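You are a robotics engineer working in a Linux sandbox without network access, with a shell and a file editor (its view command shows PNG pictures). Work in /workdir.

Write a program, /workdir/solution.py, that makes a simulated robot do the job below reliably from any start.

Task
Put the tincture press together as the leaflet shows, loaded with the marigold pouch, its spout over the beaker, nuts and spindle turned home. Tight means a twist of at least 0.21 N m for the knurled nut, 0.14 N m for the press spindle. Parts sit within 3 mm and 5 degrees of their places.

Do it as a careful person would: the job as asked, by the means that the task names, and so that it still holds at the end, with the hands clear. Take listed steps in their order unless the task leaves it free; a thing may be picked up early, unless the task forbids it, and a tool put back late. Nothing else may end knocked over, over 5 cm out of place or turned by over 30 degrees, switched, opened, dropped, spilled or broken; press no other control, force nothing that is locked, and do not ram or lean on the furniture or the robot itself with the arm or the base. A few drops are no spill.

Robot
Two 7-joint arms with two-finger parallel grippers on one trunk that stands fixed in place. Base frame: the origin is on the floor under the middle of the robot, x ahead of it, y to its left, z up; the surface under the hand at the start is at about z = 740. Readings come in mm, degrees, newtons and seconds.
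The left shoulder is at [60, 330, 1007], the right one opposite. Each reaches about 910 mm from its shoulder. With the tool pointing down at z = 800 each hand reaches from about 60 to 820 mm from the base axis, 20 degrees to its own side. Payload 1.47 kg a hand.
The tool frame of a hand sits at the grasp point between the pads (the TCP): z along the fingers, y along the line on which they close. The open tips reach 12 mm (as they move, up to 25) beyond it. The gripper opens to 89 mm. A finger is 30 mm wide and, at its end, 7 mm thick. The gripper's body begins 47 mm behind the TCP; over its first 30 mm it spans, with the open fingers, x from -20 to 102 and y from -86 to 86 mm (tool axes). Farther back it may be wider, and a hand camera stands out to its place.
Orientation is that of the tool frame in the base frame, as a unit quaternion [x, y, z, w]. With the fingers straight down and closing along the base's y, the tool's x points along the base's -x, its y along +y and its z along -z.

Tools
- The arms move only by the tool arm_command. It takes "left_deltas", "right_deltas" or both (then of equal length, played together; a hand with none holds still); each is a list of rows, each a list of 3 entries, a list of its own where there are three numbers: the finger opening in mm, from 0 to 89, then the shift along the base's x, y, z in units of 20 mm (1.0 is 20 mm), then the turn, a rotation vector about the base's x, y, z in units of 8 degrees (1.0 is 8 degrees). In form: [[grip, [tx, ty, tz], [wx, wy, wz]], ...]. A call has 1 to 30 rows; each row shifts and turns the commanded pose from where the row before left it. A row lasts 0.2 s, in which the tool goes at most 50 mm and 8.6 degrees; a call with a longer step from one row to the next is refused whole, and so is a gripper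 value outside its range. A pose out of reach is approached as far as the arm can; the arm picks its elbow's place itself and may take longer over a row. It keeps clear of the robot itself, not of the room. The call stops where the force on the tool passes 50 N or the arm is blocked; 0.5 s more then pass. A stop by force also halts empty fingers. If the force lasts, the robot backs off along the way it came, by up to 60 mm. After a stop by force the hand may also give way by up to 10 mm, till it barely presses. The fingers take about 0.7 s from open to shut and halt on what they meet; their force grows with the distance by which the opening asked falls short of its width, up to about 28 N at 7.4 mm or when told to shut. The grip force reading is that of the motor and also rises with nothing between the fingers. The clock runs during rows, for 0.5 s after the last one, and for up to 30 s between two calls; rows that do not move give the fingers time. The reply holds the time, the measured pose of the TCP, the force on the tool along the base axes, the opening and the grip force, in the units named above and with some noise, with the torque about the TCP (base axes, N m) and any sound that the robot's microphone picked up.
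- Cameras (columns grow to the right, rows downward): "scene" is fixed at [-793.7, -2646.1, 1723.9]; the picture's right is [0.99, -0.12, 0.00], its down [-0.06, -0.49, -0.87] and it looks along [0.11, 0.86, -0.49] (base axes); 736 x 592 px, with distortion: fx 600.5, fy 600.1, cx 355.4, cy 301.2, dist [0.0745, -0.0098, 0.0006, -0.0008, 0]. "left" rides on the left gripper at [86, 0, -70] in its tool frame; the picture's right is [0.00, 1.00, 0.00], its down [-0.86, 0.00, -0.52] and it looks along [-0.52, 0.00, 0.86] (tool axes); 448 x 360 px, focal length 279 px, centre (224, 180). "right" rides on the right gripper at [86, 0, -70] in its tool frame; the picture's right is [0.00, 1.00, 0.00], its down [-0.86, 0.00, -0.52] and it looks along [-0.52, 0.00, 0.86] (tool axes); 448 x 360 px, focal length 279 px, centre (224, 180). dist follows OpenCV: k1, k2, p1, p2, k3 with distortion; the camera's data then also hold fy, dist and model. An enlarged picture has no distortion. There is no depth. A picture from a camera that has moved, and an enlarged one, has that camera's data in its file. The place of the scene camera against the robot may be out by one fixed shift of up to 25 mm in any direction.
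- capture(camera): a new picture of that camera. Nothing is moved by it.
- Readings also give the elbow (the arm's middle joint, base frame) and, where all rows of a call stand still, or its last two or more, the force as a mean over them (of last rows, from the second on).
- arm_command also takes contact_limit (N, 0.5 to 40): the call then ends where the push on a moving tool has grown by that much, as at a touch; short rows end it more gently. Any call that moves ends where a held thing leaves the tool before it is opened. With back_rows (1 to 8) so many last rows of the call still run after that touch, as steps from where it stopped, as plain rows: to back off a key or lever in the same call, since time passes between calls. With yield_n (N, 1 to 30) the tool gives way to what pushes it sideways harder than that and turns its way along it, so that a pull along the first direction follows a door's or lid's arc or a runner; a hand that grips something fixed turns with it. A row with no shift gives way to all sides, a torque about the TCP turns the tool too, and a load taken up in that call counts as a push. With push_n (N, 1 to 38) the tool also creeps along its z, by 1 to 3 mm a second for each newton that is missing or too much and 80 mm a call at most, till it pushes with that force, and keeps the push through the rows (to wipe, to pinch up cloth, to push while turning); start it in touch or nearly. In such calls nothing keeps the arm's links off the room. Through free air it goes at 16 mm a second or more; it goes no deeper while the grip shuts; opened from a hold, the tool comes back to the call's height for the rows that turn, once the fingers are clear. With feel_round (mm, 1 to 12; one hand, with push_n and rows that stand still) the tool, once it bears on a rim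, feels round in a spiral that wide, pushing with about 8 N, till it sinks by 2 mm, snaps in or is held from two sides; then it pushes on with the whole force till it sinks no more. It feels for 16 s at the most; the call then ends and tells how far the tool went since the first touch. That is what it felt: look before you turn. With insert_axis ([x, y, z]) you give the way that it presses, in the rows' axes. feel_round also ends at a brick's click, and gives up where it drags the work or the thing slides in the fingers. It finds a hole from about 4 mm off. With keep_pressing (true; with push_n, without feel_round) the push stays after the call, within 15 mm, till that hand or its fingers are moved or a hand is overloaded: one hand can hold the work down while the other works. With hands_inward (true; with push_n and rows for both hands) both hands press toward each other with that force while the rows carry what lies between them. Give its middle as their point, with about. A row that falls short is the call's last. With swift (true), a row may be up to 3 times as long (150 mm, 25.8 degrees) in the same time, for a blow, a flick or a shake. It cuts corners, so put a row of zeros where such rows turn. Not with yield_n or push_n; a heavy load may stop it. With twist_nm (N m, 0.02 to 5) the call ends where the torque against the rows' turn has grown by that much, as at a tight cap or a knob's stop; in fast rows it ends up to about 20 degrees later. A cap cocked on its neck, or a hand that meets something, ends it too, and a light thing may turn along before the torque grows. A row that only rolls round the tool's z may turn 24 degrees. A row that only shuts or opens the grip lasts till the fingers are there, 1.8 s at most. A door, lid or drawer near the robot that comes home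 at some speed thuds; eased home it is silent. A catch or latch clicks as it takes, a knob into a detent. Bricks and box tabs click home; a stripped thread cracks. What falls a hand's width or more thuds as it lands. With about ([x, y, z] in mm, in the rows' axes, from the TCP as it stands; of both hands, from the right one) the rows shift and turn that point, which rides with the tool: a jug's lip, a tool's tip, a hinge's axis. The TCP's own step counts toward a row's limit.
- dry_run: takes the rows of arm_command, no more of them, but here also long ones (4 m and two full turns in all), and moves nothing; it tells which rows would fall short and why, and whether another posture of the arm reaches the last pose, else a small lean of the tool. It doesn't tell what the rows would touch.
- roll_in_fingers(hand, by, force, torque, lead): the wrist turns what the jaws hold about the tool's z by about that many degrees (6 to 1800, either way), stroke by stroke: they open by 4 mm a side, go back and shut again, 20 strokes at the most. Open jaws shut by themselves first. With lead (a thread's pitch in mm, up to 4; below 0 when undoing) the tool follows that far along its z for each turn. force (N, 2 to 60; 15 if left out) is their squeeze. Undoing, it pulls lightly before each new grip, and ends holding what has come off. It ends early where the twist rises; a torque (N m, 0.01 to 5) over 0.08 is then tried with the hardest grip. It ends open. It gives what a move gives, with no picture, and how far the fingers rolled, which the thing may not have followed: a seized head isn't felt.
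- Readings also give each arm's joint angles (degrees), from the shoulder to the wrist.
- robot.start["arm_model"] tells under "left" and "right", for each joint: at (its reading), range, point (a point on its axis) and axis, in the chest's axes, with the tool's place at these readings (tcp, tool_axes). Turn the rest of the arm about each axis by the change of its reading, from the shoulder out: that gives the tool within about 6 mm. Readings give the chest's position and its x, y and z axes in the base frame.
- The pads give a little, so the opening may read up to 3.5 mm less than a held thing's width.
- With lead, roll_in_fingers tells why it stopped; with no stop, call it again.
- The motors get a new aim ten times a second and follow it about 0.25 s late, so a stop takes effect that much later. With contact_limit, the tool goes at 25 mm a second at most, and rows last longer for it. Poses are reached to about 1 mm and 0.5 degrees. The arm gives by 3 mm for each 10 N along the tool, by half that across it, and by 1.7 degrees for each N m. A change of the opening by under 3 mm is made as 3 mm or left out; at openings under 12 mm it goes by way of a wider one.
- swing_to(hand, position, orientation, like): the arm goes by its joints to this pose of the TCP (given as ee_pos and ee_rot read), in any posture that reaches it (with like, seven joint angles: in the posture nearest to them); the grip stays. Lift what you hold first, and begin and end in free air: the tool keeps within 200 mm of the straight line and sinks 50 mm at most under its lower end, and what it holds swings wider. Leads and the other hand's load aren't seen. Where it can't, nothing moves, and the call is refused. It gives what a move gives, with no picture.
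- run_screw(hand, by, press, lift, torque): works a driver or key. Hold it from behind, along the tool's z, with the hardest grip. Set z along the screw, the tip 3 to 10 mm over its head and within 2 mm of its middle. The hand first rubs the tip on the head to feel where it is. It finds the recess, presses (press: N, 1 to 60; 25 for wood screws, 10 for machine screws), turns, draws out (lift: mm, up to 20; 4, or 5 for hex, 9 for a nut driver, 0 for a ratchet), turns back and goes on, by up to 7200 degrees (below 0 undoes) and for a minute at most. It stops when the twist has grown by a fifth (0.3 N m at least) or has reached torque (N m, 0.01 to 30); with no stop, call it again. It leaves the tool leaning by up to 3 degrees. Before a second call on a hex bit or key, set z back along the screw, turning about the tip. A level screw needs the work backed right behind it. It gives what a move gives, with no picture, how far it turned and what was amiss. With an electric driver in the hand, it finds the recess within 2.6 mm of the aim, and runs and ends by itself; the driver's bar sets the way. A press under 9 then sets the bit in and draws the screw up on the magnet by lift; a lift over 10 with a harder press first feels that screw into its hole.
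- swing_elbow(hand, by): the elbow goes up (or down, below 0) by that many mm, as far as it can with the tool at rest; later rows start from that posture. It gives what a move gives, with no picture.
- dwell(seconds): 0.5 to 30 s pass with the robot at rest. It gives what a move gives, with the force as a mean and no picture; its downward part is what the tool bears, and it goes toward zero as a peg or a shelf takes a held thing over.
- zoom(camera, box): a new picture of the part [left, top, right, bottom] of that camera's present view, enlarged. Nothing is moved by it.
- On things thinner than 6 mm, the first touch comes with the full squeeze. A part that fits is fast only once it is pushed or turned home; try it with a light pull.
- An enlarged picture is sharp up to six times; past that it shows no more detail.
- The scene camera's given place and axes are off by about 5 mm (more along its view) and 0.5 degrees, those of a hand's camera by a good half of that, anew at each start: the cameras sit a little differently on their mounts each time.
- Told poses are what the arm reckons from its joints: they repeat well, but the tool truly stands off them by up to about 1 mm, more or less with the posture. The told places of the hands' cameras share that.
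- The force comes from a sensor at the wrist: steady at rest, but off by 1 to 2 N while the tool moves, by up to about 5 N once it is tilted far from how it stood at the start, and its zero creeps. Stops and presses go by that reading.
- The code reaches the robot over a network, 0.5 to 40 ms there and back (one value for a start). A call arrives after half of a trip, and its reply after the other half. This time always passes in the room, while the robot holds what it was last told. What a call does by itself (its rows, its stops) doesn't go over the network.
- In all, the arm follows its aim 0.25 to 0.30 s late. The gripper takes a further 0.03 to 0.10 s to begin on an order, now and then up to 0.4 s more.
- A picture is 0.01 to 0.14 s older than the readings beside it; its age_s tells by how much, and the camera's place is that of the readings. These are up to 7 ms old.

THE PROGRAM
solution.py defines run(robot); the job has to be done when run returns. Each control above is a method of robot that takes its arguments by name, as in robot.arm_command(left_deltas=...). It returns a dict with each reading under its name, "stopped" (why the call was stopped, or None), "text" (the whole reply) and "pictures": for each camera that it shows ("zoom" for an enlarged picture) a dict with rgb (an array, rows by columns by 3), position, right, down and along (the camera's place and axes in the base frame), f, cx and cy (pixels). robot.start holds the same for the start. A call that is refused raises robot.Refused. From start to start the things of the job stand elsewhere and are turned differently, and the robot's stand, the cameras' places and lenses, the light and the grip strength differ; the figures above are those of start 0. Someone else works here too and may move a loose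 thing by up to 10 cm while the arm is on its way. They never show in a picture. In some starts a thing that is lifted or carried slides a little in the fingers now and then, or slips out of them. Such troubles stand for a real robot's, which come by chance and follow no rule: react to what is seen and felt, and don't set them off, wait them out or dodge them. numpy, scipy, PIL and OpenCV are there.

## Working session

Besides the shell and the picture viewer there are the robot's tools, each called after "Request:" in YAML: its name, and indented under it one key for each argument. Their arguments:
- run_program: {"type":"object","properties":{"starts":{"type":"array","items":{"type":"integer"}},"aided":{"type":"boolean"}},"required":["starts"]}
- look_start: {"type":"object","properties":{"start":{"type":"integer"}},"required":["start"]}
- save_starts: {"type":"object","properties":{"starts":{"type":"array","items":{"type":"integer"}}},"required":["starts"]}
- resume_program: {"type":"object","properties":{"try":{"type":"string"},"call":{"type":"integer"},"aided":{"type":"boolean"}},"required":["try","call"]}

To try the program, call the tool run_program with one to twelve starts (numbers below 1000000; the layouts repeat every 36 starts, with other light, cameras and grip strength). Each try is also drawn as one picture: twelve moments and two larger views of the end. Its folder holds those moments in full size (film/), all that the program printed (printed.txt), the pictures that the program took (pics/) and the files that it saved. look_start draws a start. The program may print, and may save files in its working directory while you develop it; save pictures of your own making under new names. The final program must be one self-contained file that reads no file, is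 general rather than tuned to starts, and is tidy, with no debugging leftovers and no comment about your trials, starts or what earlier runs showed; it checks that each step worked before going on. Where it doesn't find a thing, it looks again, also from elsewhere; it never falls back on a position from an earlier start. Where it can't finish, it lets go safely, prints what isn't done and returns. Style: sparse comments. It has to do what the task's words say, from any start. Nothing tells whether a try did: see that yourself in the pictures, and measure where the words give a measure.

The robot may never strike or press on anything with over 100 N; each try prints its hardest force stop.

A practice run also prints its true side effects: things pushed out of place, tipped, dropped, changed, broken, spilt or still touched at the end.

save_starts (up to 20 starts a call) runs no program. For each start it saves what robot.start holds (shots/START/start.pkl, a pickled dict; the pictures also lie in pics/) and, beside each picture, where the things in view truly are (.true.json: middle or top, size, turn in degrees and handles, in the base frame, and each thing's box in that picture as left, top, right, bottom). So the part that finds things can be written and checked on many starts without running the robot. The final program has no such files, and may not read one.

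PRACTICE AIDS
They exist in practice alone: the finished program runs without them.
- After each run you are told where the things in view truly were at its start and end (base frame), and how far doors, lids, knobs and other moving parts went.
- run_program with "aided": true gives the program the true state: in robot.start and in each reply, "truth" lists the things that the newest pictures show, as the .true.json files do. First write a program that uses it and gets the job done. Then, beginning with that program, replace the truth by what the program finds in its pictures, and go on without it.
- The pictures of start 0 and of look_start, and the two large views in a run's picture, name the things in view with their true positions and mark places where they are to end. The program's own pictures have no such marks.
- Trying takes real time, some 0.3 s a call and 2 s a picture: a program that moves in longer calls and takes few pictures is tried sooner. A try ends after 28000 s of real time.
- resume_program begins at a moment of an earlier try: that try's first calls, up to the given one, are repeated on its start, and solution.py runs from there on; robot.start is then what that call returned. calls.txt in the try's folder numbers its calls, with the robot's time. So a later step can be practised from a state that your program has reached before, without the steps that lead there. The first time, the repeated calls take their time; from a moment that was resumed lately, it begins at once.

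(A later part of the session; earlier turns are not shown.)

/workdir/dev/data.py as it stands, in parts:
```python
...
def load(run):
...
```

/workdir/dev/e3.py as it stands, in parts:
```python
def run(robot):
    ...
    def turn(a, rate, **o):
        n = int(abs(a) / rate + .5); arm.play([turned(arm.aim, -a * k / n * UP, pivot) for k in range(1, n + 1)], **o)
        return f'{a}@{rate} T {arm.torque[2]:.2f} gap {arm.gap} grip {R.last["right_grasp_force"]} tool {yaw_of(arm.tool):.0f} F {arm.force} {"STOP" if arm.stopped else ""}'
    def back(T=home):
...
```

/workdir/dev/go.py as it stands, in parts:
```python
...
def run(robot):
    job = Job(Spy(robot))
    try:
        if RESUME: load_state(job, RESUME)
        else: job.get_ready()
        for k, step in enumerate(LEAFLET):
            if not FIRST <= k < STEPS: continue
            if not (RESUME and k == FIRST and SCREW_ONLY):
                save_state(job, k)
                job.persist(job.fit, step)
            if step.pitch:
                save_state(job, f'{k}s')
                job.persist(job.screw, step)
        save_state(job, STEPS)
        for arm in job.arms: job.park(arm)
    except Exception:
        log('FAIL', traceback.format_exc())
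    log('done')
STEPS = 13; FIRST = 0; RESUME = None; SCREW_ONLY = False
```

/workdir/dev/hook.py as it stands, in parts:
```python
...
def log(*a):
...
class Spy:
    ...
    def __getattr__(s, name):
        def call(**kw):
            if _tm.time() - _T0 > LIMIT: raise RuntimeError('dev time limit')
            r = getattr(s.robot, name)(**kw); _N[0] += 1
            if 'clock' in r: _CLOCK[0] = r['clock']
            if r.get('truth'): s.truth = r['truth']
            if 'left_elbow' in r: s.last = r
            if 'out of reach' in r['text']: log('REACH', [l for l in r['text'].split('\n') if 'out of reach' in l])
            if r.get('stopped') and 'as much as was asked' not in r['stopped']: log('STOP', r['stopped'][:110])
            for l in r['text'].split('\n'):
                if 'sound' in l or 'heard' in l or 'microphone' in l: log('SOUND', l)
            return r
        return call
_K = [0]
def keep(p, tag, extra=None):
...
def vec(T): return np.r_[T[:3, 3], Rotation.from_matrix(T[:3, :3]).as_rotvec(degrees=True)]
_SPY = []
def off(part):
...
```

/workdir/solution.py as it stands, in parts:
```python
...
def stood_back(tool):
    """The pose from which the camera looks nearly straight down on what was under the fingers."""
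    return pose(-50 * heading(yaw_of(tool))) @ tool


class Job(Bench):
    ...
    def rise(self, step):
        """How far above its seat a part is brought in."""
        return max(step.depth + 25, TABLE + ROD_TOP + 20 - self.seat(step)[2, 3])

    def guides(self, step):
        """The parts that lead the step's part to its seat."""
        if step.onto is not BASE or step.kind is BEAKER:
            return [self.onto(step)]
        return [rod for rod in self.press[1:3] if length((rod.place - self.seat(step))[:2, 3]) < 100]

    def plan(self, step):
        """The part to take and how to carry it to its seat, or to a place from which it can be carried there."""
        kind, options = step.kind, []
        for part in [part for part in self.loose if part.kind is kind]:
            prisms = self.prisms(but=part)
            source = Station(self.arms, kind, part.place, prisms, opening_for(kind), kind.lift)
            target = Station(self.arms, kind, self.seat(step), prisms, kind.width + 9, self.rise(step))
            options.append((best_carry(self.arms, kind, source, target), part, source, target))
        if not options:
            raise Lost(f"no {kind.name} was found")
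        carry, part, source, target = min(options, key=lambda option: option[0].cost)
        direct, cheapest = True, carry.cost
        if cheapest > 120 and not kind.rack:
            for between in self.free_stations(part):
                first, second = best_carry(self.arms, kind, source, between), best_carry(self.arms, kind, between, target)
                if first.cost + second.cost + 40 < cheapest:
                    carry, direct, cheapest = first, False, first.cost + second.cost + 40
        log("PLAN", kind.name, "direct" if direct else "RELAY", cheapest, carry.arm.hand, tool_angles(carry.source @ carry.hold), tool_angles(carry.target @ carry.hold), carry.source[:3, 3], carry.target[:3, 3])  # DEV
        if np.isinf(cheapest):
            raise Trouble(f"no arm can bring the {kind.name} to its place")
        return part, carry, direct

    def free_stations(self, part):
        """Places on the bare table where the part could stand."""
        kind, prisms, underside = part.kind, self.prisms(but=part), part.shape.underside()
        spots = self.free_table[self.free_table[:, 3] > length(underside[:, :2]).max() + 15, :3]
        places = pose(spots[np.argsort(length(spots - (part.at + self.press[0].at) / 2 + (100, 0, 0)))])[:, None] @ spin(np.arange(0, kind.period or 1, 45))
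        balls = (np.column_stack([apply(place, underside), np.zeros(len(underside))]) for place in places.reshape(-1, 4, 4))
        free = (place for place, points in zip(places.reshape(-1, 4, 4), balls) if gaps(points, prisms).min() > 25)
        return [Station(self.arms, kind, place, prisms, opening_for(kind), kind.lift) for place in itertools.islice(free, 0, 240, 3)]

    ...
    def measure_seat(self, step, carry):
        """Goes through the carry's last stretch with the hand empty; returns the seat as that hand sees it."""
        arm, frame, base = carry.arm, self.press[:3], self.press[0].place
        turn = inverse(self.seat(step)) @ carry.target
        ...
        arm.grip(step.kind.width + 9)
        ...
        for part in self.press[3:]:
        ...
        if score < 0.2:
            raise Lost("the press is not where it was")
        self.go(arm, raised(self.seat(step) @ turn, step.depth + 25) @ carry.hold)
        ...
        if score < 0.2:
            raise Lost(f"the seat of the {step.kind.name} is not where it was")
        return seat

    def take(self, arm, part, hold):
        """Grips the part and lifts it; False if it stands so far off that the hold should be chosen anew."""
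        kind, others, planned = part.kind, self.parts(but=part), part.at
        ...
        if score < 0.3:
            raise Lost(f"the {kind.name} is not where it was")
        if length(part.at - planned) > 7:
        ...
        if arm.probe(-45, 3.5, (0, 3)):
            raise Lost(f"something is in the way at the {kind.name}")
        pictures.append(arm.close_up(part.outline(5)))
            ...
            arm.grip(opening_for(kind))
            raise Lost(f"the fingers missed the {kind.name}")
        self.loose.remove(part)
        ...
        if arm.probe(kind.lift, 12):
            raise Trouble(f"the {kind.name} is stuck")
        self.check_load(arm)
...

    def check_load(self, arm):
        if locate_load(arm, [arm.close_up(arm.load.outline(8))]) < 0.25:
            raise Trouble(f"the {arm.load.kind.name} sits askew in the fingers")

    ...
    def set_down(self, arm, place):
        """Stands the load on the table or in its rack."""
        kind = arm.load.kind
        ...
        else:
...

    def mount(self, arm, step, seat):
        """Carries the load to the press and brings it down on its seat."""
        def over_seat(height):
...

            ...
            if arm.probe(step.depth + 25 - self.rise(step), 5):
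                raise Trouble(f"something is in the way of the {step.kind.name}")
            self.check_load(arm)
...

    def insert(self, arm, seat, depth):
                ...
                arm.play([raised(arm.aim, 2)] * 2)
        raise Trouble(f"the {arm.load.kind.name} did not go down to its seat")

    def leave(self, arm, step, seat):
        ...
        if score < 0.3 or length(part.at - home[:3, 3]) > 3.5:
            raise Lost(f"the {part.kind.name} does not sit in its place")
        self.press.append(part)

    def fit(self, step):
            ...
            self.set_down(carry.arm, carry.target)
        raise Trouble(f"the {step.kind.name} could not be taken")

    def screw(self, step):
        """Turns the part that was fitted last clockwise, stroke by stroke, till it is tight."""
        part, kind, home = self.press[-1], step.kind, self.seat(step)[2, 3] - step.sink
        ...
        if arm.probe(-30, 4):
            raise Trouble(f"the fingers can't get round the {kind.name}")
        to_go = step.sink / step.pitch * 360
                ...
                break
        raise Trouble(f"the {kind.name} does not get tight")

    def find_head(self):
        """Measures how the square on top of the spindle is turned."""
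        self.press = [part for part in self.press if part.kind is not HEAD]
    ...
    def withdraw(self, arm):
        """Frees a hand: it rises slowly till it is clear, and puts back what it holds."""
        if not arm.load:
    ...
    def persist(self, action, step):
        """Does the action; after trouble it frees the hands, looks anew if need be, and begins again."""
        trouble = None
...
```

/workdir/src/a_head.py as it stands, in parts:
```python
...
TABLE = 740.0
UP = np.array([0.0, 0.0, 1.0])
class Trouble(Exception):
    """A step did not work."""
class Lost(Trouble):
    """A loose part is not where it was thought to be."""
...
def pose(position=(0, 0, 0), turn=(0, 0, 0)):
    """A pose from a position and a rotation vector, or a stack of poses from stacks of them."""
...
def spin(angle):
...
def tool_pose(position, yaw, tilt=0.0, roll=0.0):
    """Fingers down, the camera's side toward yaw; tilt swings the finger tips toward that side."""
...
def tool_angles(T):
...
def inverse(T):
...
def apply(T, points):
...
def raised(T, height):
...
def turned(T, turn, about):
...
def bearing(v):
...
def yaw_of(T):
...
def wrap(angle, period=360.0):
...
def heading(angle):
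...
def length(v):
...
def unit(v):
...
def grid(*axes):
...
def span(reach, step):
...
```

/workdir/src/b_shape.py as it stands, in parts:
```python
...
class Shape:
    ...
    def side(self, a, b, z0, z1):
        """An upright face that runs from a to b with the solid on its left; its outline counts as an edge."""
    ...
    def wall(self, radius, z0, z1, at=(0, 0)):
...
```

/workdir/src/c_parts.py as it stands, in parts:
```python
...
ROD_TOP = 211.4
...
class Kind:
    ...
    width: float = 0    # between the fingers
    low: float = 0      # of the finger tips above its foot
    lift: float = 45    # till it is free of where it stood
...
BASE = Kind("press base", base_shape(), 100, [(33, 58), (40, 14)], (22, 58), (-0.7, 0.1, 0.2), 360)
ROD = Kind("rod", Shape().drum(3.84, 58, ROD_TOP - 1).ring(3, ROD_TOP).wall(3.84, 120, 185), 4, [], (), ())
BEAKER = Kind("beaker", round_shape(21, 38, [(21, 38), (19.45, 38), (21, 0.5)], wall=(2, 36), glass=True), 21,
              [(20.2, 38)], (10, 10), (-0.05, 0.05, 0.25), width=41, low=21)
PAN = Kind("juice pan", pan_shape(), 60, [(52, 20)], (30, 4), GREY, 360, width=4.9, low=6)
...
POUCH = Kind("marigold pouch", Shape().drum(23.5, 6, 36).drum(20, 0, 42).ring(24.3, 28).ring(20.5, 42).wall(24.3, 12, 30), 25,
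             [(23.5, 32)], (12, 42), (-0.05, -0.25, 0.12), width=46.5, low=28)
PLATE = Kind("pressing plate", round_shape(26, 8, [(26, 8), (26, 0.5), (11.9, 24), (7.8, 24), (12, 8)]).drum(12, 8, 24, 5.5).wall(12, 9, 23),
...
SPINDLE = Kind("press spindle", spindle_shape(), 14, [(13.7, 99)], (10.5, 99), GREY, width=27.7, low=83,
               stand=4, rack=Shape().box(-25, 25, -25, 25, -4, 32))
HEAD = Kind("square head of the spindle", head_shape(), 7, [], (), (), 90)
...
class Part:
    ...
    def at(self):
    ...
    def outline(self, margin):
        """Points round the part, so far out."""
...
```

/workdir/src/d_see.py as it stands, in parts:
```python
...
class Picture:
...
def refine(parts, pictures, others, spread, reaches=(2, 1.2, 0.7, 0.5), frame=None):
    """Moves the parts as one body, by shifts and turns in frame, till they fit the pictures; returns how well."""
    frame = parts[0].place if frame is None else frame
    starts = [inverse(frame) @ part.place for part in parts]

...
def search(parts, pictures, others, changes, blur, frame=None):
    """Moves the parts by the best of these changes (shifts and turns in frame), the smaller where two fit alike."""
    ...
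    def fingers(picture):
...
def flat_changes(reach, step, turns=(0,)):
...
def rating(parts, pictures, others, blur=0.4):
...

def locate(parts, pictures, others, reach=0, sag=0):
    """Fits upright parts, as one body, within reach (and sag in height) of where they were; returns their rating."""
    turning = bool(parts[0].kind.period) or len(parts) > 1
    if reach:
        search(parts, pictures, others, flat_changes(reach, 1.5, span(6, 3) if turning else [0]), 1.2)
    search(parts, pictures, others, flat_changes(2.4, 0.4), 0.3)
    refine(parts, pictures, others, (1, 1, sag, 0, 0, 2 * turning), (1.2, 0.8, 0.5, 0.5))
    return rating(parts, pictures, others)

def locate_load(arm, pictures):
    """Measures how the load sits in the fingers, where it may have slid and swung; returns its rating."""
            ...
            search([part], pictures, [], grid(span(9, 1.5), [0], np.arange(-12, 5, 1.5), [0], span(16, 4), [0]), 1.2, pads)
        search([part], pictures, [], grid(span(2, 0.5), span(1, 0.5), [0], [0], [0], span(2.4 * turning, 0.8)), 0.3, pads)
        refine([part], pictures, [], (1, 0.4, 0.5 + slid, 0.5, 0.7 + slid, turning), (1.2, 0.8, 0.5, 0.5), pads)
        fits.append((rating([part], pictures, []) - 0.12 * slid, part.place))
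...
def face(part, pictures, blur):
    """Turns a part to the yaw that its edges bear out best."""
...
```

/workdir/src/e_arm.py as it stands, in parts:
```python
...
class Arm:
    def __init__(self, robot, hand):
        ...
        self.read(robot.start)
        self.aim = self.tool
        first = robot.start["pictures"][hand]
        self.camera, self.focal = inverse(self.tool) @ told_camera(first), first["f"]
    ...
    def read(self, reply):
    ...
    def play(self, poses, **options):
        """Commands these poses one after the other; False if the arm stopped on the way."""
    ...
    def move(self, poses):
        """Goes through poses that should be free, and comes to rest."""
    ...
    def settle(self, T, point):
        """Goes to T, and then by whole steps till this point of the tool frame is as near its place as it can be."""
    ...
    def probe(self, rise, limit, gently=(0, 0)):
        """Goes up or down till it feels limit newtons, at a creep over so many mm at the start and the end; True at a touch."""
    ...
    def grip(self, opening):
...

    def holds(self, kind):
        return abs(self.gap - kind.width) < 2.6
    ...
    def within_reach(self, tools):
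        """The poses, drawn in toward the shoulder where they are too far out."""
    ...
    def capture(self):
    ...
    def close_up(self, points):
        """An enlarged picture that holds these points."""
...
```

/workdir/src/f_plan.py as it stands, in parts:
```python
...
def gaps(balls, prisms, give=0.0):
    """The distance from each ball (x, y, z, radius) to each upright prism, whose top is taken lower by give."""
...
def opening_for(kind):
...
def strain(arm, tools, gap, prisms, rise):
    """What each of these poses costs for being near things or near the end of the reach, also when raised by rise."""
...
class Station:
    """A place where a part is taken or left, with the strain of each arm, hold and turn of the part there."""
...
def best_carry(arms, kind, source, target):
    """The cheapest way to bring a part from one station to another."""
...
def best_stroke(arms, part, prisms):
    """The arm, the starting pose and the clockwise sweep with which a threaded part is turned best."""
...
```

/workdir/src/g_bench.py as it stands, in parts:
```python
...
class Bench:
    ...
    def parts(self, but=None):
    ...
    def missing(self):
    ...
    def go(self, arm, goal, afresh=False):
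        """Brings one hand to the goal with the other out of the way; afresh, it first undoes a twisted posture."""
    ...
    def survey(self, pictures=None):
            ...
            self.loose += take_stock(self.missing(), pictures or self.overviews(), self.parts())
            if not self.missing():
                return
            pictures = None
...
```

View /tmp/a.png

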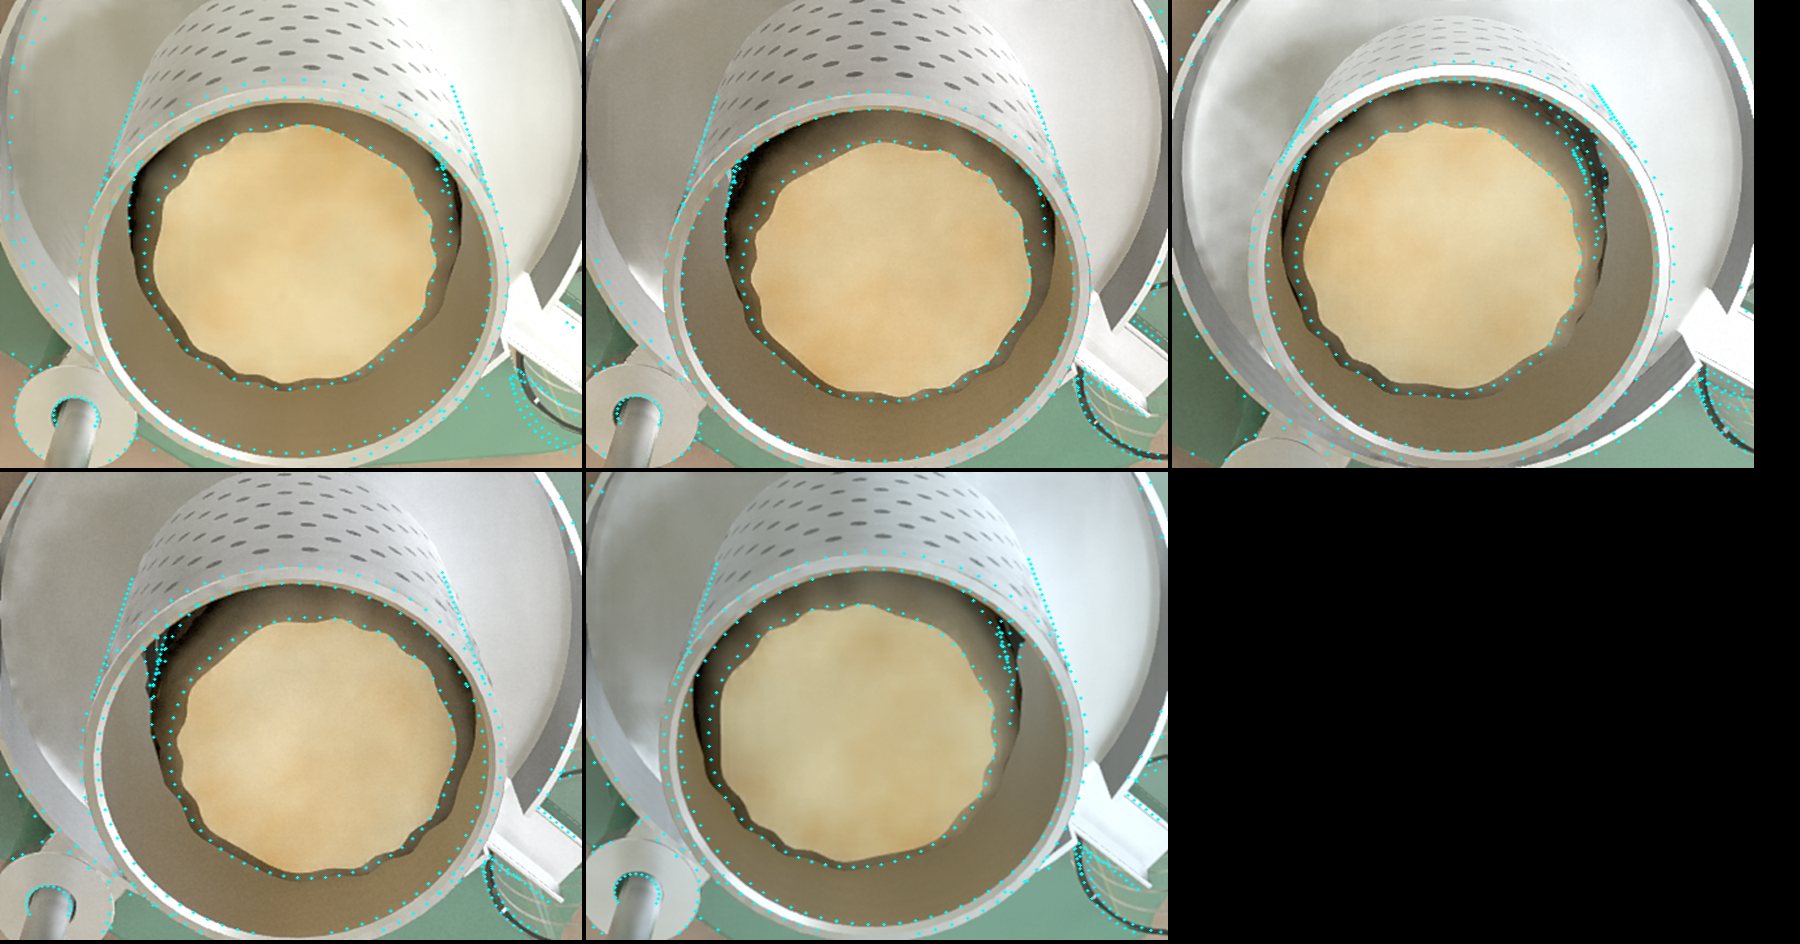

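```bash
cd /workdir; cp -r src /tmp/src_029; python - <<'E'
import re
def sub(f,a,b,n=1):
    s=open(f).read(); assert s.count(a)>=1,(f,a); s=s.replace(a,b) if n==0 else s.replace(a,b,n); open(f,'w').write(s)
# parts
sub('src/c_parts.py','''    low: float = 0 ''','''    squeeze: float = 0  # the opening asked while it is held
    low: float = 0 ''')
sub('src/c_parts.py','width=41, low=21','width=41, squeeze=33, low=21')
sub('src/c_parts.py','width=46.5, low=28','width=46.5, squeeze=38.5, low=28')
sub('src/c_parts.py','.wall(3.84, 120, 185), 4,','.wall(3.84, 120, 182).wall(4, 189, 207), 4,')
# see
sub('src/d_see.py','''def locate(parts, pictures, others, reach=0, sag=0):
    """Fits upright parts, as one body, within reach (and sag in height) of where they were; returns their rating."""
    turning = bool(parts[0].kind.period) or len(parts) > 1
    if reach:
        search(parts, pictures, others, flat_changes(reach, 1.5, span(6, 3) if turning else [0]), 1.2)
    search(parts, pictures, others, flat_changes(2.4, 0.4), 0.3)
    refine(parts, pictures, others, (1, 1, sag, 0, 0, 2 * turning), (1.2, 0.8, 0.5, 0.5))
''','''def locate(parts, pictures, others, reach=0, sag=0):
    """Fits parts, as one body, within reach (and sag in height) of where they were; returns their rating."""
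    turning, frame = bool(parts[0].kind.period), pose(parts[0].at)
    if reach:
        search(parts, pictures, others, flat_changes(reach, 1.5, span(6, 3) if turning else [0]), 1.2, frame)
    search(parts, pictures, others, flat_changes(2.4, 0.4), 0.3, pose(parts[0].at))
    refine(parts, pictures, others, (1, 1, sag, 0, 0, turning * (2 if reach else 0.5)), (1.2, 0.8, 0.5, 0.5), pose(parts[0].at))
''')
sub('src/d_see.py','''    turning, frame = bool(parts[0].kind.period), pose(parts[0].at)
    if reach:
        search(parts, pictures, others, flat_changes(reach, 1.5, span(6, 3) if turning else [0]), 1.2, frame)
    search(parts, pictures, others, flat_changes(2.4, 0.4), 0.3, pose(parts[0].at))
    refine(parts, pictures, others, (1, 1, sag, 0, 0, turning * (2 if reach else 0.5)), (1.2, 0.8, 0.5, 0.5), pose(parts[0].at))
''','''    turning = bool(parts[0].kind.period)
    if reach:
        search(parts, pictures, others, flat_changes(reach, 1.5, span(6 * turning, 3)), 1.2)
    search(parts, pictures, others, flat_changes(2.4, 0.4), 0.3)
    refine(parts, pictures, others, (1, 1, sag, 0, 0, turning * (2 if reach else 0.5)), (1.2, 0.8, 0.5, 0.5))
''')
sub('src/d_see.py','''    frame = parts[0].place if frame is None else frame
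''','''    frame = pose(parts[0].at) if frame is None else frame
''',0)
sub('src/d_see.py','grid(span(2, 0.5), span(1, 0.5), [0], [0], [0], span(2.4 * turning, 0.8))','grid(span(2, 0.5), [0], [0], [0], [0], span(2.4 * turning, 0.8))')
sub('src/d_see.py','(1, 0.4, 0.5 + slid, 0.5, 0.7 + slid, turning)','(1, 0.25, 0.5 + slid, 0.5, 0.7 + slid, turning)')
E
cat dev/lib.py dev/t7.py dev/lay.py; cat dev/t5.py | head -40
```

```text
import glob,pickle,sys
sys.path.insert(0,'/workdir/dev')
for _f in sorted(glob.glob('/workdir/src/*.py')): exec(compile(open(_f).read(),_f,'exec'))
from rect import tile
def log(*a): pass
np.set_printoptions(suppress=True,precision=2,linewidth=170)
def loadpic(f,mount=None):
    d=pickle.load(open(f,'rb')); T=np.eye(4); T[:3,:3]=Rotation.from_quat(d['ee_rot']).as_matrix(); T[:3,3]=d['ee_pos']
    return Picture(d,T,d['gap'],mount)
def overlay(pic,pts,col=(0,255,255),up=2,im=None,gamma=0.7):
    if im is None: im=cv2.resize((255*(pic.rgb/255.)**gamma).astype(np.uint8),None,fx=up,fy=up,interpolation=cv2.INTER_CUBIC)
    for u,v in pic.project(pts): cv2.circle(im,(int(((u+.5)*up-.5)*8),int(((v+.5)*up-.5)*8)),8,col,-1,cv2.LINE_AA,3)
    return im
def loadmosaic(f,mount=None):
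    d=pickle.load(open(f,'rb')); T=np.eye(4); T[:3,:3]=Rotation.from_quat(d['ee_rot']).as_matrix(); T[:3,3]=d['ee_pos']
    d['rgb']=np.vstack([np.hstack([cv2.imdecode(t['rgb'],1) for t in r]) for r in d['tiles']])
    return Picture(d,T,d['gap'],mount)
class FakeArm:
    def __init__(s,hand='left'): s.hand=hand; s.mount=np.eye(4); s.table_tint=np.zeros(2); s.tool=np.eye(4); s.gap=89; s.load=s.grasp=None
def kept(f,arm=None):
    d=pickle.load(open(f,'rb'))
    if arm is None: arm=FakeArm(d['hand']); arm.mount=d['mount']; arm.table_tint=d['tint']
    arm.camera=inverse(d['tool'])@d['told']; arm.gap=d['gap']; t=d['told']
    p=Picture(dict(rgb=cv2.imdecode(d['png'],1),f=d['f'],cx=d['centre'][0]+.5,cy=d['centre'][1]+.5,right=t[:3,0],down=t[:3,1],along=t[:3,2],position=t[:3,3]),arm)
    p.gap0=d['gap']; p.extra=d.get('extra'); return p
def vec(T): return np.r_[T[:3,3],Rotation.from_matrix(T[:3,:3]).as_rotvec(degrees=True)]
from view import *
for f in sorted(glob.glob('/workdir/runs/026_start*/k*load.pkl')):
    p=getk(f); a=p.arm; a.tool=p.tool; a.gap=p.gap0; part=p.load; a.load=part
    fitted=part.place.copy(); r0=rating([part],[p],[])
    pads = pose(apply(a.tool, (0, 0, finger_reach(a.gap) - 8))) @ spin(yaw_of(a.tool))
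    out=f'{f[14:24]} {part.kind.name[-6:]} r0 {r0:.2f} '
    for d in ((0,0,0,0,0,0),(3,0,5,0,0,0),(-4,0,2,0,7,0),(1,0,8,0,-5,0)):
        part.place=pads@pose(d[:3],d[3:])@inverse(pads)@fitted
        r=locate_load(a,[p]); e=vec(inverse(pads)@part.place@inverse(fitted)@pads)
        foot=(inverse(pads)@part.place-inverse(pads)@fitted)[:3,3]
        out+=f'| {r:.2f} foot{foot.round(1)} rot{e[3:].round(1)} '
    print(out)
import json,pickle,numpy as np
def layout(s):
    out=[]
    for c in ('scene','left','right'):
        for x in json.load(open(f'/workdir/shots/{s}/pics/000_{c}.true.json'))['things']:
            if not any(o['name']==x['name'] and o['centre']==x['centre'] for o in out): out.append(x)
    return out
if __name__=='__main__':
    import collections
    A=collections.defaultdict(list)
    for s in range(36):
        L=layout(s)
        sp=[x for x in L if x['name']=='press spindle'][0]['centre']
        ax=np.array([sp[0]-38,sp[1]+300])
        line=f'{s:2d} ax {ax} '
        for x in L:
            A[x['name']].append(list(x['centre'][:2])+list(np.array(x['centre'][:2])-ax)+[np.hypot(x['centre'][0]-60,x['centre'][1]-330),np.hypot(x['centre'][0]-60,x['centre'][1]+330),x['yaw']])
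            if x['name'] not in('spacer tube','press spindle'): line+=f"{x['name'].split()[-1][:4] if 'plate' not in x['name'] else x['name'][:5]}({x['centre'][0]:.0f},{x['centre'][1]:.0f}) "
            if x['name']=='leaflet': line+=str(x['yaw'])+str(x['size'])
        print(line)
    for k,v in A.items():
        v=np.array(v); print(k,len(v),v.min(0).round(),v.max(0).round(), np.minimum(v[:,4],v[:,5]).max().round())
from t2 import *
import types
log=lambda *a:None
def fake_robot(s):
    st=pickle.load(open(f'/workdir/shots/{s}/start.pkl','rb')); return types.SimpleNamespace(start=st)
if __name__=='__main__':
  for s in range(int(sys.argv[1]),int(sys.argv[2])):
    r=fake_robot(s); arms=[Arm(r,h) for h in('left','right')]; parts=truth_parts(s); base=[p for p in parts if p.kind is BASE][0]; parts+=rods_of(base)
    ax=base.at; fix=[block(-100,110,-280,280,1080),block(ax[0]+8,ax[0]+52,ax[1]-150,ax[1]-325,748),block(ax[0]+5,ax[0]+55,ax[1]-275,ax[1]-325,776)]
    line=f'{s:2d} {ax[:2]} '; t0=time.process_time()
    for st in LEAFLET:
        k=st.kind; onto=[p for p in parts if p.kind is st.onto][0]; seat=onto.place@pose(st.seat); best=None
        for part in [p for p in parts if p.kind is k and not p.seated]:
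            prisms=np.vstack([fix]+[p.shape.prisms(p.place) for p in parts if p is not part])
            a=Station(arms,k,part.place,prisms,opening_for(k),k.lift); b=Station(arms,k,seat,prisms,k.width+9,base.at[2]+ROD_TOP+20-seat[2,3] if k not in(SPINDLE,WHEEL) else st.depth+25,60*bool(st.pitch))
            c=best_carry(k,a,b)
            if best is None or c[0]<best[0][0]: best=c,part,a.costs.min(),b.costs.min()
        if best is None: line+='none '; continue
        c,part,ma,mb=best; line+=f"{k.name.split()[-1][:4]} {'LR'[c[1]]}{tool_angles(c[2])[1]:.0f}:{c[0]:.0f}"+(f'!!({ma:.0f},{mb:.0f})' if c[0]>70 else '')+' '
        part.place=raised(c[4],-st.sink); part.seated=True
    print(line,f'{time.process_time()-t0:.0f}s',flush=True)
```

```bash
cd /workdir; cat > src/h_job.py <<'E'
# ---------------------------------------------------------------- the job

HOVER = 65


def stood_back(tool):
    """The pose from which the camera looks nearly straight down on what was under the fingers."""
    return pose(-50 * heading(yaw_of(tool))) @ tool


class Thread:
    """A threaded part on its way home: where its axis is felt, how far it has to go and how hard it turns."""

    def __init__(self, step, part, home):
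        self.step, self.part, self.pivot = step, part, np.array([*part.at[:2], home])
        self.to_go = self.length = step.sink / step.pitch * 360
        self.twists, self.passes, self.best = [], 0, 0.0

    def place(self, angle, ahead=0):
        """The part's pose, turned clockwise by angle, once it has gone on by so many more degrees."""
        return pose(self.pivot + max(self.to_go - ahead, 0) * self.step.pitch / 360 * UP, -angle * UP)

    def done(self):
        # The pads slip over a knurl, and each slow pass draws it up a little more; the margin asked shrinks with them.
        return self.best > self.step.tight * max(1.3 - 0.04 * self.passes, 1) or self.passes > 24

    def feel(self, twist):
        self.twists.append(twist)
        self.best = max(self.best, np.mean(self.twists[-4:]))
        if sum(twist < 0.1 for twist in self.twists) > 9 or len(self.twists) > 90:
            self.passes += max(self.twists) > 0.15
            self.twists = []

    def stroke(self, arm, sweep):
        """Turns the gripped part clockwise, giving way to side forces and creeping wherever the twist rises."""
        hold, first = inverse(self.place(0)) @ arm.aim, yaw_of(arm.aim)
        angle, slack = 0.0, np.zeros(3)
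        for _ in range(600):
            push = arm.force - arm.free_force
            twist = (arm.torque - arm.free_torque + np.cross(arm.tool[:3, 3] - self.pivot, push) / 1000)[2]
            log("  turn", self.to_go, angle, push, round(twist, 3), self.best, self.passes, arm.gap, self.pivot[:2], arm.tool[2, 3], bool(arm.stopped))  # DEV
            if self.twists:
                self.feel(twist)
            else:
                ahead, across = heading(yaw_of(arm.aim)), heading(yaw_of(arm.aim) + 90)
                self.pivot += 0.08 * (push @ across) * across
                slack += apply(spin(angle), 0.08 * (push @ ahead) * ahead)
            rate, rows = (0.6, 1) if self.twists else (8, 9) if self.to_go > 200 else (1.2, 30)
            steps = [step for step in rate * np.arange(1, rows + 1) if angle + step < sweep + 0.1]
            if self.done() or not steps:
                break
            poses = [self.place(angle + step, step) @ pose(slack) @ hold for step in steps]
            if self.twists:
                arm.play(poses * 3)
            elif not arm.play(poses, twist_nm=0.1):
                self.twists = [0.0] * 4
            gone = wrap(first - angle - yaw_of(arm.aim))
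            self.to_go, angle = self.to_go - gone, angle + gone
        self.twists, self.part.place = [], self.place(0)
        arm.grip(self.step.kind.width + 10)


class Job(Bench):
    thread = None

    def onto(self, step):
        return next(part for part in self.press if part.kind is step.onto)

    def seat(self, step):
        return self.onto(step).place @ pose(step.seat)

    def rise(self, step):
        """How far above its seat a part is brought in."""
        return max(step.depth + 25, TABLE + ROD_TOP + 20 - self.seat(step)[2, 3])

    def guides(self, step):
        """The parts that lead the step's part to its seat."""
        if step.onto is not BASE or step.kind is BEAKER:
            return [self.onto(step)]
        return [rod for rod in self.press[1:3] if length((rod.place - self.seat(step))[:2, 3]) < 100]

    def plan(self, step):
        """The part to take and how to carry it to its seat, or to a place from which it can be carried there."""
        kind, options = step.kind, []
        for part in [part for part in self.loose if part.kind is kind]:
            prisms = self.prisms(but=part)
            source = Station(self.arms, kind, part.place, prisms, opening_for(kind), kind.lift)
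            target = Station(self.arms, kind, self.seat(step), prisms, kind.width + 9, self.rise(step))
            options.append((best_carry(self.arms, kind, source, target), part, source, target))
        if not options:
            raise Lost(f"no {kind.name} was found")
        carry, part, source, target = min(options, key=lambda option: option[0].cost)
        direct, cheapest = True, carry.cost
        if cheapest > 120 and not kind.rack:
            for between in self.free_stations(part):
                first, second = best_carry(self.arms, kind, source, between), best_carry(self.arms, kind, between, target)
                if first.cost + second.cost + 40 < cheapest:
                    carry, direct, cheapest = first, False, first.cost + second.cost + 40
        log("PLAN", kind.name, "direct" if direct else "RELAY", cheapest, carry.arm.hand, tool_angles(carry.source @ carry.hold), tool_angles(carry.target @ carry.hold), carry.source[:3, 3], carry.target[:3, 3])  # DEV
        if np.isinf(cheapest):
            raise Trouble(f"no arm can bring the {kind.name} to its place")
        return part, carry, direct

    def free_stations(self, part):
        """Places on the bare table where the part could stand."""
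        kind, prisms, underside = part.kind, self.prisms(but=part), part.shape.underside()
        spots = self.free_table[self.free_table[:, 3] > length(underside[:, :2]).max() + 15, :3]
        places = pose(spots[np.argsort(length(spots - (part.at + self.press[0].at) / 2 + (100, 0, 0)))])[:, None] @ spin(np.arange(0, kind.period or 1, 45))
        balls = (np.column_stack([apply(place, underside), np.zeros(len(underside))]) for place in places.reshape(-1, 4, 4))
        free = (place for place, points in zip(places.reshape(-1, 4, 4), balls) if gaps(points, prisms).min() > 25)
        return [Station(self.arms, kind, place, prisms, opening_for(kind), kind.lift) for place in itertools.islice(free, 0, 240, 3)]

    def follow_press(self, pictures):
        """Makes sure that the press still stands where it did; returns the little by which the pictures shift it."""
        frame = [Part(part.kind, part.place) for part in self.press[:3]]
        score = locate(frame, pictures, self.press[3:] + self.loose)
        log("frame", score, vec(inverse(self.press[0].place) @ frame[0].place)); keep(pictures[0], "frame", frame + self.press[3:])  # DEV
        if score < 0.2:
            raise Lost("the press is not where it was")
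        return frame[0].place @ inverse(self.press[0].place)

    def measure_seat(self, step, carry):
        """Goes through the carry's last stretch with the hand empty; returns the seat as that hand sees it."""
        arm, guides, radius = carry.arm, self.guides(step), max(step.kind.radius + 6, 16)
        over, entry = raised(carry.target, self.rise(step)) @ carry.hold, raised(self.seat(step), step.depth)
        turn, marks = inverse(self.seat(step)) @ carry.target, [apply(entry, grid((-radius, radius), (-radius, radius), (-20, 10)))]
        stands = [stood_back(over)]
        if len(guides) > 1:
            marks = [apply(rod.place, grid((-12, 12), (-12, 12), (ROD_TOP - 20, ROD_TOP + 10))) for rod in guides]
            stands = [stood_back(pose((rod.at - over[:3, 3]) * (1, 1, 0)) @ over) for rod in guides]
        wholes, pictures = [], []
        for stand in stands:
            self.go(arm, stand, afresh=not pictures)
            arm.grip(step.kind.width + 9)
            wholes.append(arm.capture())
            pictures += [arm.close_up(mark) for mark in marks]
        shift = self.follow_press(wholes + pictures)
        for part in self.press:
            part.place = shift @ part.place
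        self.go(arm, raised(self.seat(step) @ turn, step.depth + 25) @ carry.hold)
        pictures += [arm.close_up(mark) for mark in marks]
        seen, others = [Part(guide.kind, guide.place) for guide in guides], [part for part in self.parts() if part not in guides]
        score = min(locate([part], pictures, others, sag=1) for part in seen)
        before, after = (np.array([part.at for part in parts]) for parts in (guides, seen))
        swing = wrap(bearing(after[-1] - after[0]) - bearing(before[-1] - before[0]))
        seat = pose((after - before).mean(0)) @ self.seat(step) @ spin(swing) @ turn
        if step.onto is HEAD:
            seat = seen[0].place @ turn
        log("seat", score, vec(inverse(self.seat(step)) @ seat @ inverse(turn)), seat[:3, 3], length(after[-1] - after[0]), off(seen[0])); [keep(p, "seat", seen + others) for p in pictures]  # DEV
        if score < 0.2:
            raise Lost(f"the seat of the {step.kind.name} is not where it was")
        return seat

    def take(self, arm, part, hold):
        """Grips the part and lifts it; False if it stands so far off that the hold should be chosen anew."""
        kind, others, planned = part.kind, self.parts(but=part), part.at
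        self.go(arm, raised(part.place @ hold, HOVER), afresh=True)
        arm.grip(opening_for(kind))
        pictures = [arm.close_up(part.outline(12))]
        score = locate([part], pictures, others, 9)
        log("hover", kind.name, score, part.at - planned, off(part)); keep(pictures[0], "hover", part)  # DEV
        if score < 0.3:
            raise Lost(f"the {kind.name} is not where it was")
        if length(part.at - planned) > 7:
            return False
        arm.move([raised(part.place @ hold, 45)])
        if arm.probe(-45, 3.5, (0, 3)):
            raise Lost(f"something is in the way at the {kind.name}")
        pictures.append(arm.close_up(part.outline(5)))
        seen = Part(kind, part.place)
        score = locate([seen], pictures[1:], others, 3)
        log("low", score, seen.at - part.at, off(seen)); keep(pictures[1], "low", seen)  # DEV
        if score < 0.25 or length(seen.at - part.at) > 3:
            raise Lost(f"the {kind.name} is not where it was")
        refine([part], pictures, others, (1, 1, 1, 0, 0, bool(kind.period)), (1.5, 1, 0.6, 0.5))
        arm.grip(kind.squeeze)
        grasp = inverse(hold)
        grasp[::2, 3] = apply(inverse(arm.tool), part.at)[::2]
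        log("grip", arm.gap, self.robot.last[arm.hand + "_grasp_force"], arm.force, "grasp", (grasp - inverse(hold))[:3, 3], "y", apply(inverse(arm.tool), part.at)[1] - grasp[1, 3])  # DEV
        if not arm.holds(kind):
            arm.grip(opening_for(kind))
            raise Lost(f"the fingers missed the {kind.name}")
        self.loose.remove(part)
        arm.load, arm.grasp, arm.source = part, grasp, part.place
        if arm.probe(kind.lift, 12):
            raise Trouble(f"the {kind.name} is stuck")
        self.check_load(arm)
        return True

    def check_load(self, arm):
        if locate_load(arm, [arm.close_up(arm.load.outline(8))]) < 0.25:
            raise Trouble(f"the {arm.load.kind.name} sits askew in the fingers")

    def let_go(self, arm):
        part, arm.load = arm.load, None
        arm.grip(part.kind.width + (15 if part.kind is PAN else 9))
        return part

    def set_down(self, arm, place):
        """Stands the load on the table or in its rack."""
        kind = arm.load.kind
        self.go(arm, raised(place, kind.lift) @ inverse(arm.grasp))
        locate_load(arm, [arm.close_up(arm.load.outline(8))])
        if kind.rack:
            self.insert(arm, place, kind.rack.prisms(place)[:, -1].max() - place[2, 3])
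        else:
            arm.move([raised(place, 25) @ inverse(arm.grasp)])
            arm.probe(-31, 3, (0, 12))
        part = self.let_go(arm)
        part.place = place
        self.loose.append(part)
        arm.move([raised(arm.aim, 45)])

    def mount(self, arm, step, seat):
        """Carries the load to the press and brings it down on its seat."""
        def over_seat(height):
            return raised(seat, height) @ inverse(arm.grasp)

        self.go(arm, stood_back(over_seat(self.rise(step))))
        self.follow_press([arm.capture()])
        self.check_load(arm)
        self.go(arm, over_seat(self.rise(step)))
        if self.rise(step) > step.depth + 25:
            if arm.probe(step.depth + 25 - self.rise(step), 5):
                raise Trouble(f"something is in the way of the {step.kind.name}")
            self.check_load(arm)
        self.insert(arm, seat, step.depth)

    def insert(self, arm, seat, depth):
        """Brings the load down on the seat; where it stands on a rim or jams, it tries again a little to the side."""
        taps = sorted((tap for tap in grid(span(3, 1), span(3, 1)) if tap.sum() % 2 == 0), key=length)
        for tap in taps[:13]:
            arm.settle(pose((*tap, depth + 5)) @ seat @ inverse(arm.grasp), apply(arm.grasp, (0, 0, 0)))
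            arm.tare()
            log("  entry", tap, vec(inverse(raised(seat, depth + 5)) @ arm.load.place), off(arm.load))  # DEV
            if self.lower(arm, seat, depth):
                return
            if arm.probe(seat[2, 3] + depth + 15 - arm.load.at[2], 12):
                break
            self.check_load(arm)
        raise Trouble(f"the {arm.load.kind.name} did not go down to its seat")

    def lower(self, arm, seat, depth):
        """Lowers the load, giving way where it rubs; False if it does not reach the seat."""
        def height():
            return arm.load.at[2] - seat[2, 3]

        limit, given, stalls = 3.0, np.zeros(3), 0
        for _ in range(16):
            before = height()
            arm.probe(-height() - 3, limit, (max(height() - depth + 4, 2), 7))
            log("  down", height(), arm.force - arm.free_force, (arm.load.at - seat[:3, 3])[:2])  # DEV
            if height() < min(4, depth / 2):
                return True
            stalls, on_rim = (stalls + 1) * (before - height() < 2), height() > depth - 2.5
            arm.play([raised(arm.aim, -1)] * 3)
            push = arm.force - arm.free_force
            log("  stall", height(), push, arm.torque - arm.free_torque)  # DEV
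            if stalls > 3:
                break
            if length(push[:2]) > max(1.2, 0.5 * push[2]) and length(given) < 3:
                way = np.round(unit(push * (1, 1, 0)))
                given += way
                arm.play([pose(way + UP) @ arm.aim] * 2)
            elif push[2] > 0.6 and on_rim:
                break
            elif push[2] > 0.6:
                limit = min(limit + 1.5, 9)
                arm.play([raised(arm.aim, 2)] * 2)
        return False

    def leave(self, arm, step, seat):
        """Opens, rises and checks that the part sits where it should, if need be from a second side."""
        part, home, pictures = self.let_go(arm), raised(seat, -step.sink), []
        arm.move(list(arm.within_reach(np.array([raised(arm.aim, height) for height in (30, HOVER)]))))
        for stand in (None, stood_back(raised(arm.aim, 40))):
            if stand is not None:
                self.go(arm, stand)
            part.place = home
            pictures.append(arm.close_up(part.outline(8)))
            score = locate([part], pictures, self.parts(), 3, len(pictures) - 1)
            log("LEFT", part.kind.name, score, vec(inverse(home) @ part.place), off(part)); keep(pictures[-1], "left", [part, *self.press])  # DEV
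            if score > 0.3 and length(part.at - home[:3, 3]) < 4.5:
                return self.press.append(part)
        raise Lost(f"the {part.kind.name} does not sit in its place")

    def fit(self, step):
        """Puts the step's part in its place; a threaded one stays in the hand."""
        if step.onto is HEAD:
            self.find_head()
        for _ in range(6):
            part, carry, direct = self.plan(step)
            seat = self.measure_seat(step, carry) if direct else None
            part.place = carry.source
            if not self.take(carry.arm, part, carry.hold):
                continue
            if direct:
                self.mount(carry.arm, step, seat)
                return None if step.pitch else self.leave(carry.arm, step, seat)
            self.set_down(carry.arm, carry.target)
        raise Trouble(f"the {step.kind.name} could not be taken")

    def start_thread(self, arm, step):
        """Gives the part that has just been set on its thread a first turn before letting go of it."""
        part, arm.load = arm.load, None
        self.thread = Thread(step, part, part.at[2] - step.sink)
        tools = np.array([turned(arm.aim, -angle * UP, part.at) for angle in range(10, 190, 10)])
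        free = np.isfinite(strain(arm, tools, part.kind.width + 10, self.prisms(), 35))
        self.press.append(part)
        self.thread.stroke(arm, 10 * np.argmin([*free, False]))
        arm.move([raised(arm.aim, 35)])

    def screw(self, step):
        """Turns the part that was fitted last clockwise, stroke by stroke, till it is tight."""
        for arm in self.arms:
            if arm.load:
                self.start_thread(arm, step)
        thread, part, kind = self.thread, self.press[-1], step.kind
        arm, start, sweep = best_stroke(self.arms, Part(kind, pose(thread.pivot)), self.prisms(but=part))
        hold = pose(-thread.pivot) @ start
        self.go(arm, raised(thread.place(0) @ hold, 35), afresh=True)
        arm.grip(kind.width + 10)
        seen, pictures = Part(kind, thread.place(0)), [arm.close_up(part.outline(12))]
        score, first = locate([seen], pictures, self.parts(but=part), 6), 0
        lean = seen.at - thread.place(0)[:3, 3]
        log("SCREW", arm.hand, tool_angles(start), sweep, score, lean, off(seen)); keep(pictures[0], "screw", [seen, *self.press[:-1]])  # DEV
        if score < 0.25:
            raise Trouble(f"the {kind.name} does not sit on its thread")
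        if length(lean) < 3.5:
            thread.pivot += lean
        else:
            # Fingers that close along the lean set it upright.
            first = min(range(0, sweep, 10), key=lambda angle: abs(lean @ heading(yaw_of(start) - angle)))
            arm.grip(kind.width + 20)
        self.go(arm, raised(thread.place(first) @ hold, 30))
        if arm.probe(-30, 4):
            raise Trouble(f"the fingers can't get round the {kind.name}")
        for _ in range(120):
            arm.tare()
            arm.grip(0)
            if not arm.holds(kind):
                raise Trouble(f"the fingers missed the {kind.name}")
            thread.stroke(arm, sweep - first)
            if thread.done():
                log("TIGHT", kind.name, thread.best, thread.passes, thread.to_go)  # DEV
                return arm.move([raised(arm.aim, 35)])
            if thread.to_go < -600 and not thread.passes:
                thread.to_go = thread.length
                break
            back, first = (yaw_of(start) - yaw_of(arm.aim) + 30) % 360 - 30, 0
            arm.move([thread.place(angle) @ hold for angle in np.linspace(back, 0, 2 + int(abs(back) / 8.3))[1:]])
        raise Trouble(f"the {kind.name} does not get tight")

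    def find_head(self):
        """Measures how the square on top of the spindle is turned."""
        self.press = [part for part in self.press if part.kind is not HEAD]
        spindle = next(part for part in self.press if part.kind is SPINDLE)
        head, arm, pictures = Part(HEAD, raised(spindle.place, 99)), min(self.arms, key=lambda arm: arm.aim[2, 3]), []
        out = bearing(head.at - arm.shoulder)
        for yaw in (out - 70, out + 70):
            self.go(arm, tool_pose(head.at + 75 * UP - 25 * heading(yaw), yaw, 15))
            pictures.append(arm.close_up(head.outline(12)))
        locate([spindle], pictures, self.parts(), sag=1)
        head.place = raised(spindle.place, 99)
        face(head, pictures, 0.4)
        refine([head], pictures, self.parts(), (0.3, 0.3, 0.3, 0, 0, 3), (0.8, 0.5, 0.4))
        log("HEAD", rating([head], pictures, self.parts()), yaw_of(head.place), off(spindle)); [keep(p, "head", [spindle, head]) for p in pictures]  # DEV
        self.press.append(head)

    def withdraw(self, arm):
        """Frees a hand: it rises slowly till it is clear, and puts back what it holds."""
        if not arm.load:
            arm.grip(max(arm.opening, arm.gap + 8 * (arm.opening < arm.gap - 1)))
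        lowest = arm.load.at[2] if arm.load else arm.tool[2, 3] - 25
        at_press = length((arm.tool[:3, 3] - self.press[0].at)[:2]) < 130
        if arm.probe(max(0, (TABLE + ROD_TOP + 20 if at_press else TABLE + 60) - lowest), 12) and arm.load:
            self.loose.append(self.let_go(arm))
            return self.withdraw(arm)
        if arm.load:
            self.set_down(arm, arm.source)

    def persist(self, action, step):
        """Does the action; after trouble it frees the hands, looks anew if need be, and begins again."""
        trouble = None
        for _ in range(6):
            try:
                if trouble:
                    for arm in self.arms:
                        self.withdraw(arm)
                    if isinstance(trouble, Lost):
                        self.survey()
                return action(step)
            except (Trouble, self.robot.Refused) as new:
                log("TROUBLE", repr(new), [a.tool[:3, 3] for a in self.arms], truth_of(step.kind))  # DEV
                trouble = new
        raise trouble
E
python - <<'E'
def sub(f,a,b,n=1):
    s=open(f).read(); assert s.count(a)>=1,(f,a); s=s.replace(a,b) if n==0 else s.replace(a,b,n); open(f,'w').write(s)
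sub('/workdir/src/e_arm.py','''    def holds(self, kind):''','''    def tare(self):
        self.free_force, self.free_torque = self.force, self.torque

    def holds(self, kind):''')
sub('/workdir/src/e_arm.py','''        self.aim = self.tool
        first =''','''        self.aim, self.free_force, self.free_torque = self.tool, self.force, self.torque
        first =''')
sub('/workdir/src/g_bench.py','''            if not self.missing():
                return''','''            log("SURVEY missing", [kind.name for kind in self.missing()], "odd", odd_things())  # DEV
            if not self.missing():
                return''')
sub('/workdir/dev/hook.py','''            if r.get('truth'): s.truth = r['truth']''','''            if r.get('truth'):
                s.truth = r['truth']
                for t in s.truth:
                    if t['tilt'] > 9 and t['name'] != 'leaflet': _ODD[t['name']] = (t['centre'], t['tilt'], t['yaw'])''')
sub('/workdir/dev/hook.py','''_K = [0]''','''_K = [0]; _ODD = {}
def odd_things():
    d = dict(_ODD); _ODD.clear(); return d
def truth_of(kind): return [(t["centre"], t["tilt"]) for t in _SPY[-1].truth or [] if kind.name in t["name"]]''')
sub('/workdir/dev/go.py',"    log('done')","    import resource; log('done', resource.getrusage(0).ru_maxrss // 1024, 'MB', _tm.process_time(), 's cpu')")
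E
cat dev/t2.py | head -30; sed -n 1,12p dev/e1.py
```

```text
from data2 import *
RUNS=RUNS+RUNS2
M=pickle.load(open('/workdir/dev/m24.pkl','rb'))
def prep(run,fingers_only=True):
    s=int(run.split('start')[-1]); D=load(run)
    for h in D:
        a=D[h]['arm']
        if fingers_only: calibrate(a,D[h]['F'])
        else: a.mount=M[s,h][0]
        pts=plane((480,-300),(700,300),TABLE,8).reshape(-1,3)
        vals=[chroma(sample(p.rgb,p.project(pts[p.shows(pts)]))) for p in D[h]['S'] if p.shows(pts).any()]
        a.table_tint=np.median(np.vstack(vals),0)
    return s,D
if __name__=='__main__':
  for run in RUNS[int(sys.argv[1]):int(sys.argv[2])]:
    s,D=prep(run); pics=D['left']['S']+D['right']['S']; truth=truth_parts(s); found=[]; t0=time.process_time(); line=f'{s}: '
    for kind in STOCK:
        part,score=spot(kind,pics,found,(180,-620),(980,640),TABLE+kind.stand)
        if part is None: line+=f'{kind.name[-5:]} NONE '; continue
        second=spot(kind,pics,found+[part]+[t for t in truth if t.kind is kind],(180,-620),(980,640),TABLE+kind.stand)[1] if len(sys.argv)>3 else 0
        found.append(part); c=[t for t in truth if t.kind is kind]
        t=min(c,key=lambda t:length(t.at-part.at)) if c else None
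        line+=f'{kind.name[-5:]} {score:.2f}({second:.2f})/'+(f'{length(t.at-part.at):.1f}' if t else '?')+(f'/{wrap(yaw_of(t.place)-yaw_of(part.place),kind.period):.0f}' if t and kind.period else '')+' '
    print(line,f'cpu {time.process_time()-t0:.1f}',flush=True)
_play = Arm.play
def play(s, poses, **o):
    a = s.aim; r = _play(s, poses, **o)
    log('    play', s.hand, len(poses), list(o), 'moved', (s.aim - a)[:3, 3].round(1), 'tool-aim', (s.tool - s.aim)[:3, 3], turn_between(s.aim, s.tool), r)
    return r
Arm.play = play
def run(robot):
    job = Job(Spy(robot))
    job.get_ready()
    job.do(LEAFLET[0])
    arm = job.arms[1]
    job.go(arm, tool_pose((500, -250, 1000), 40, 10))
```

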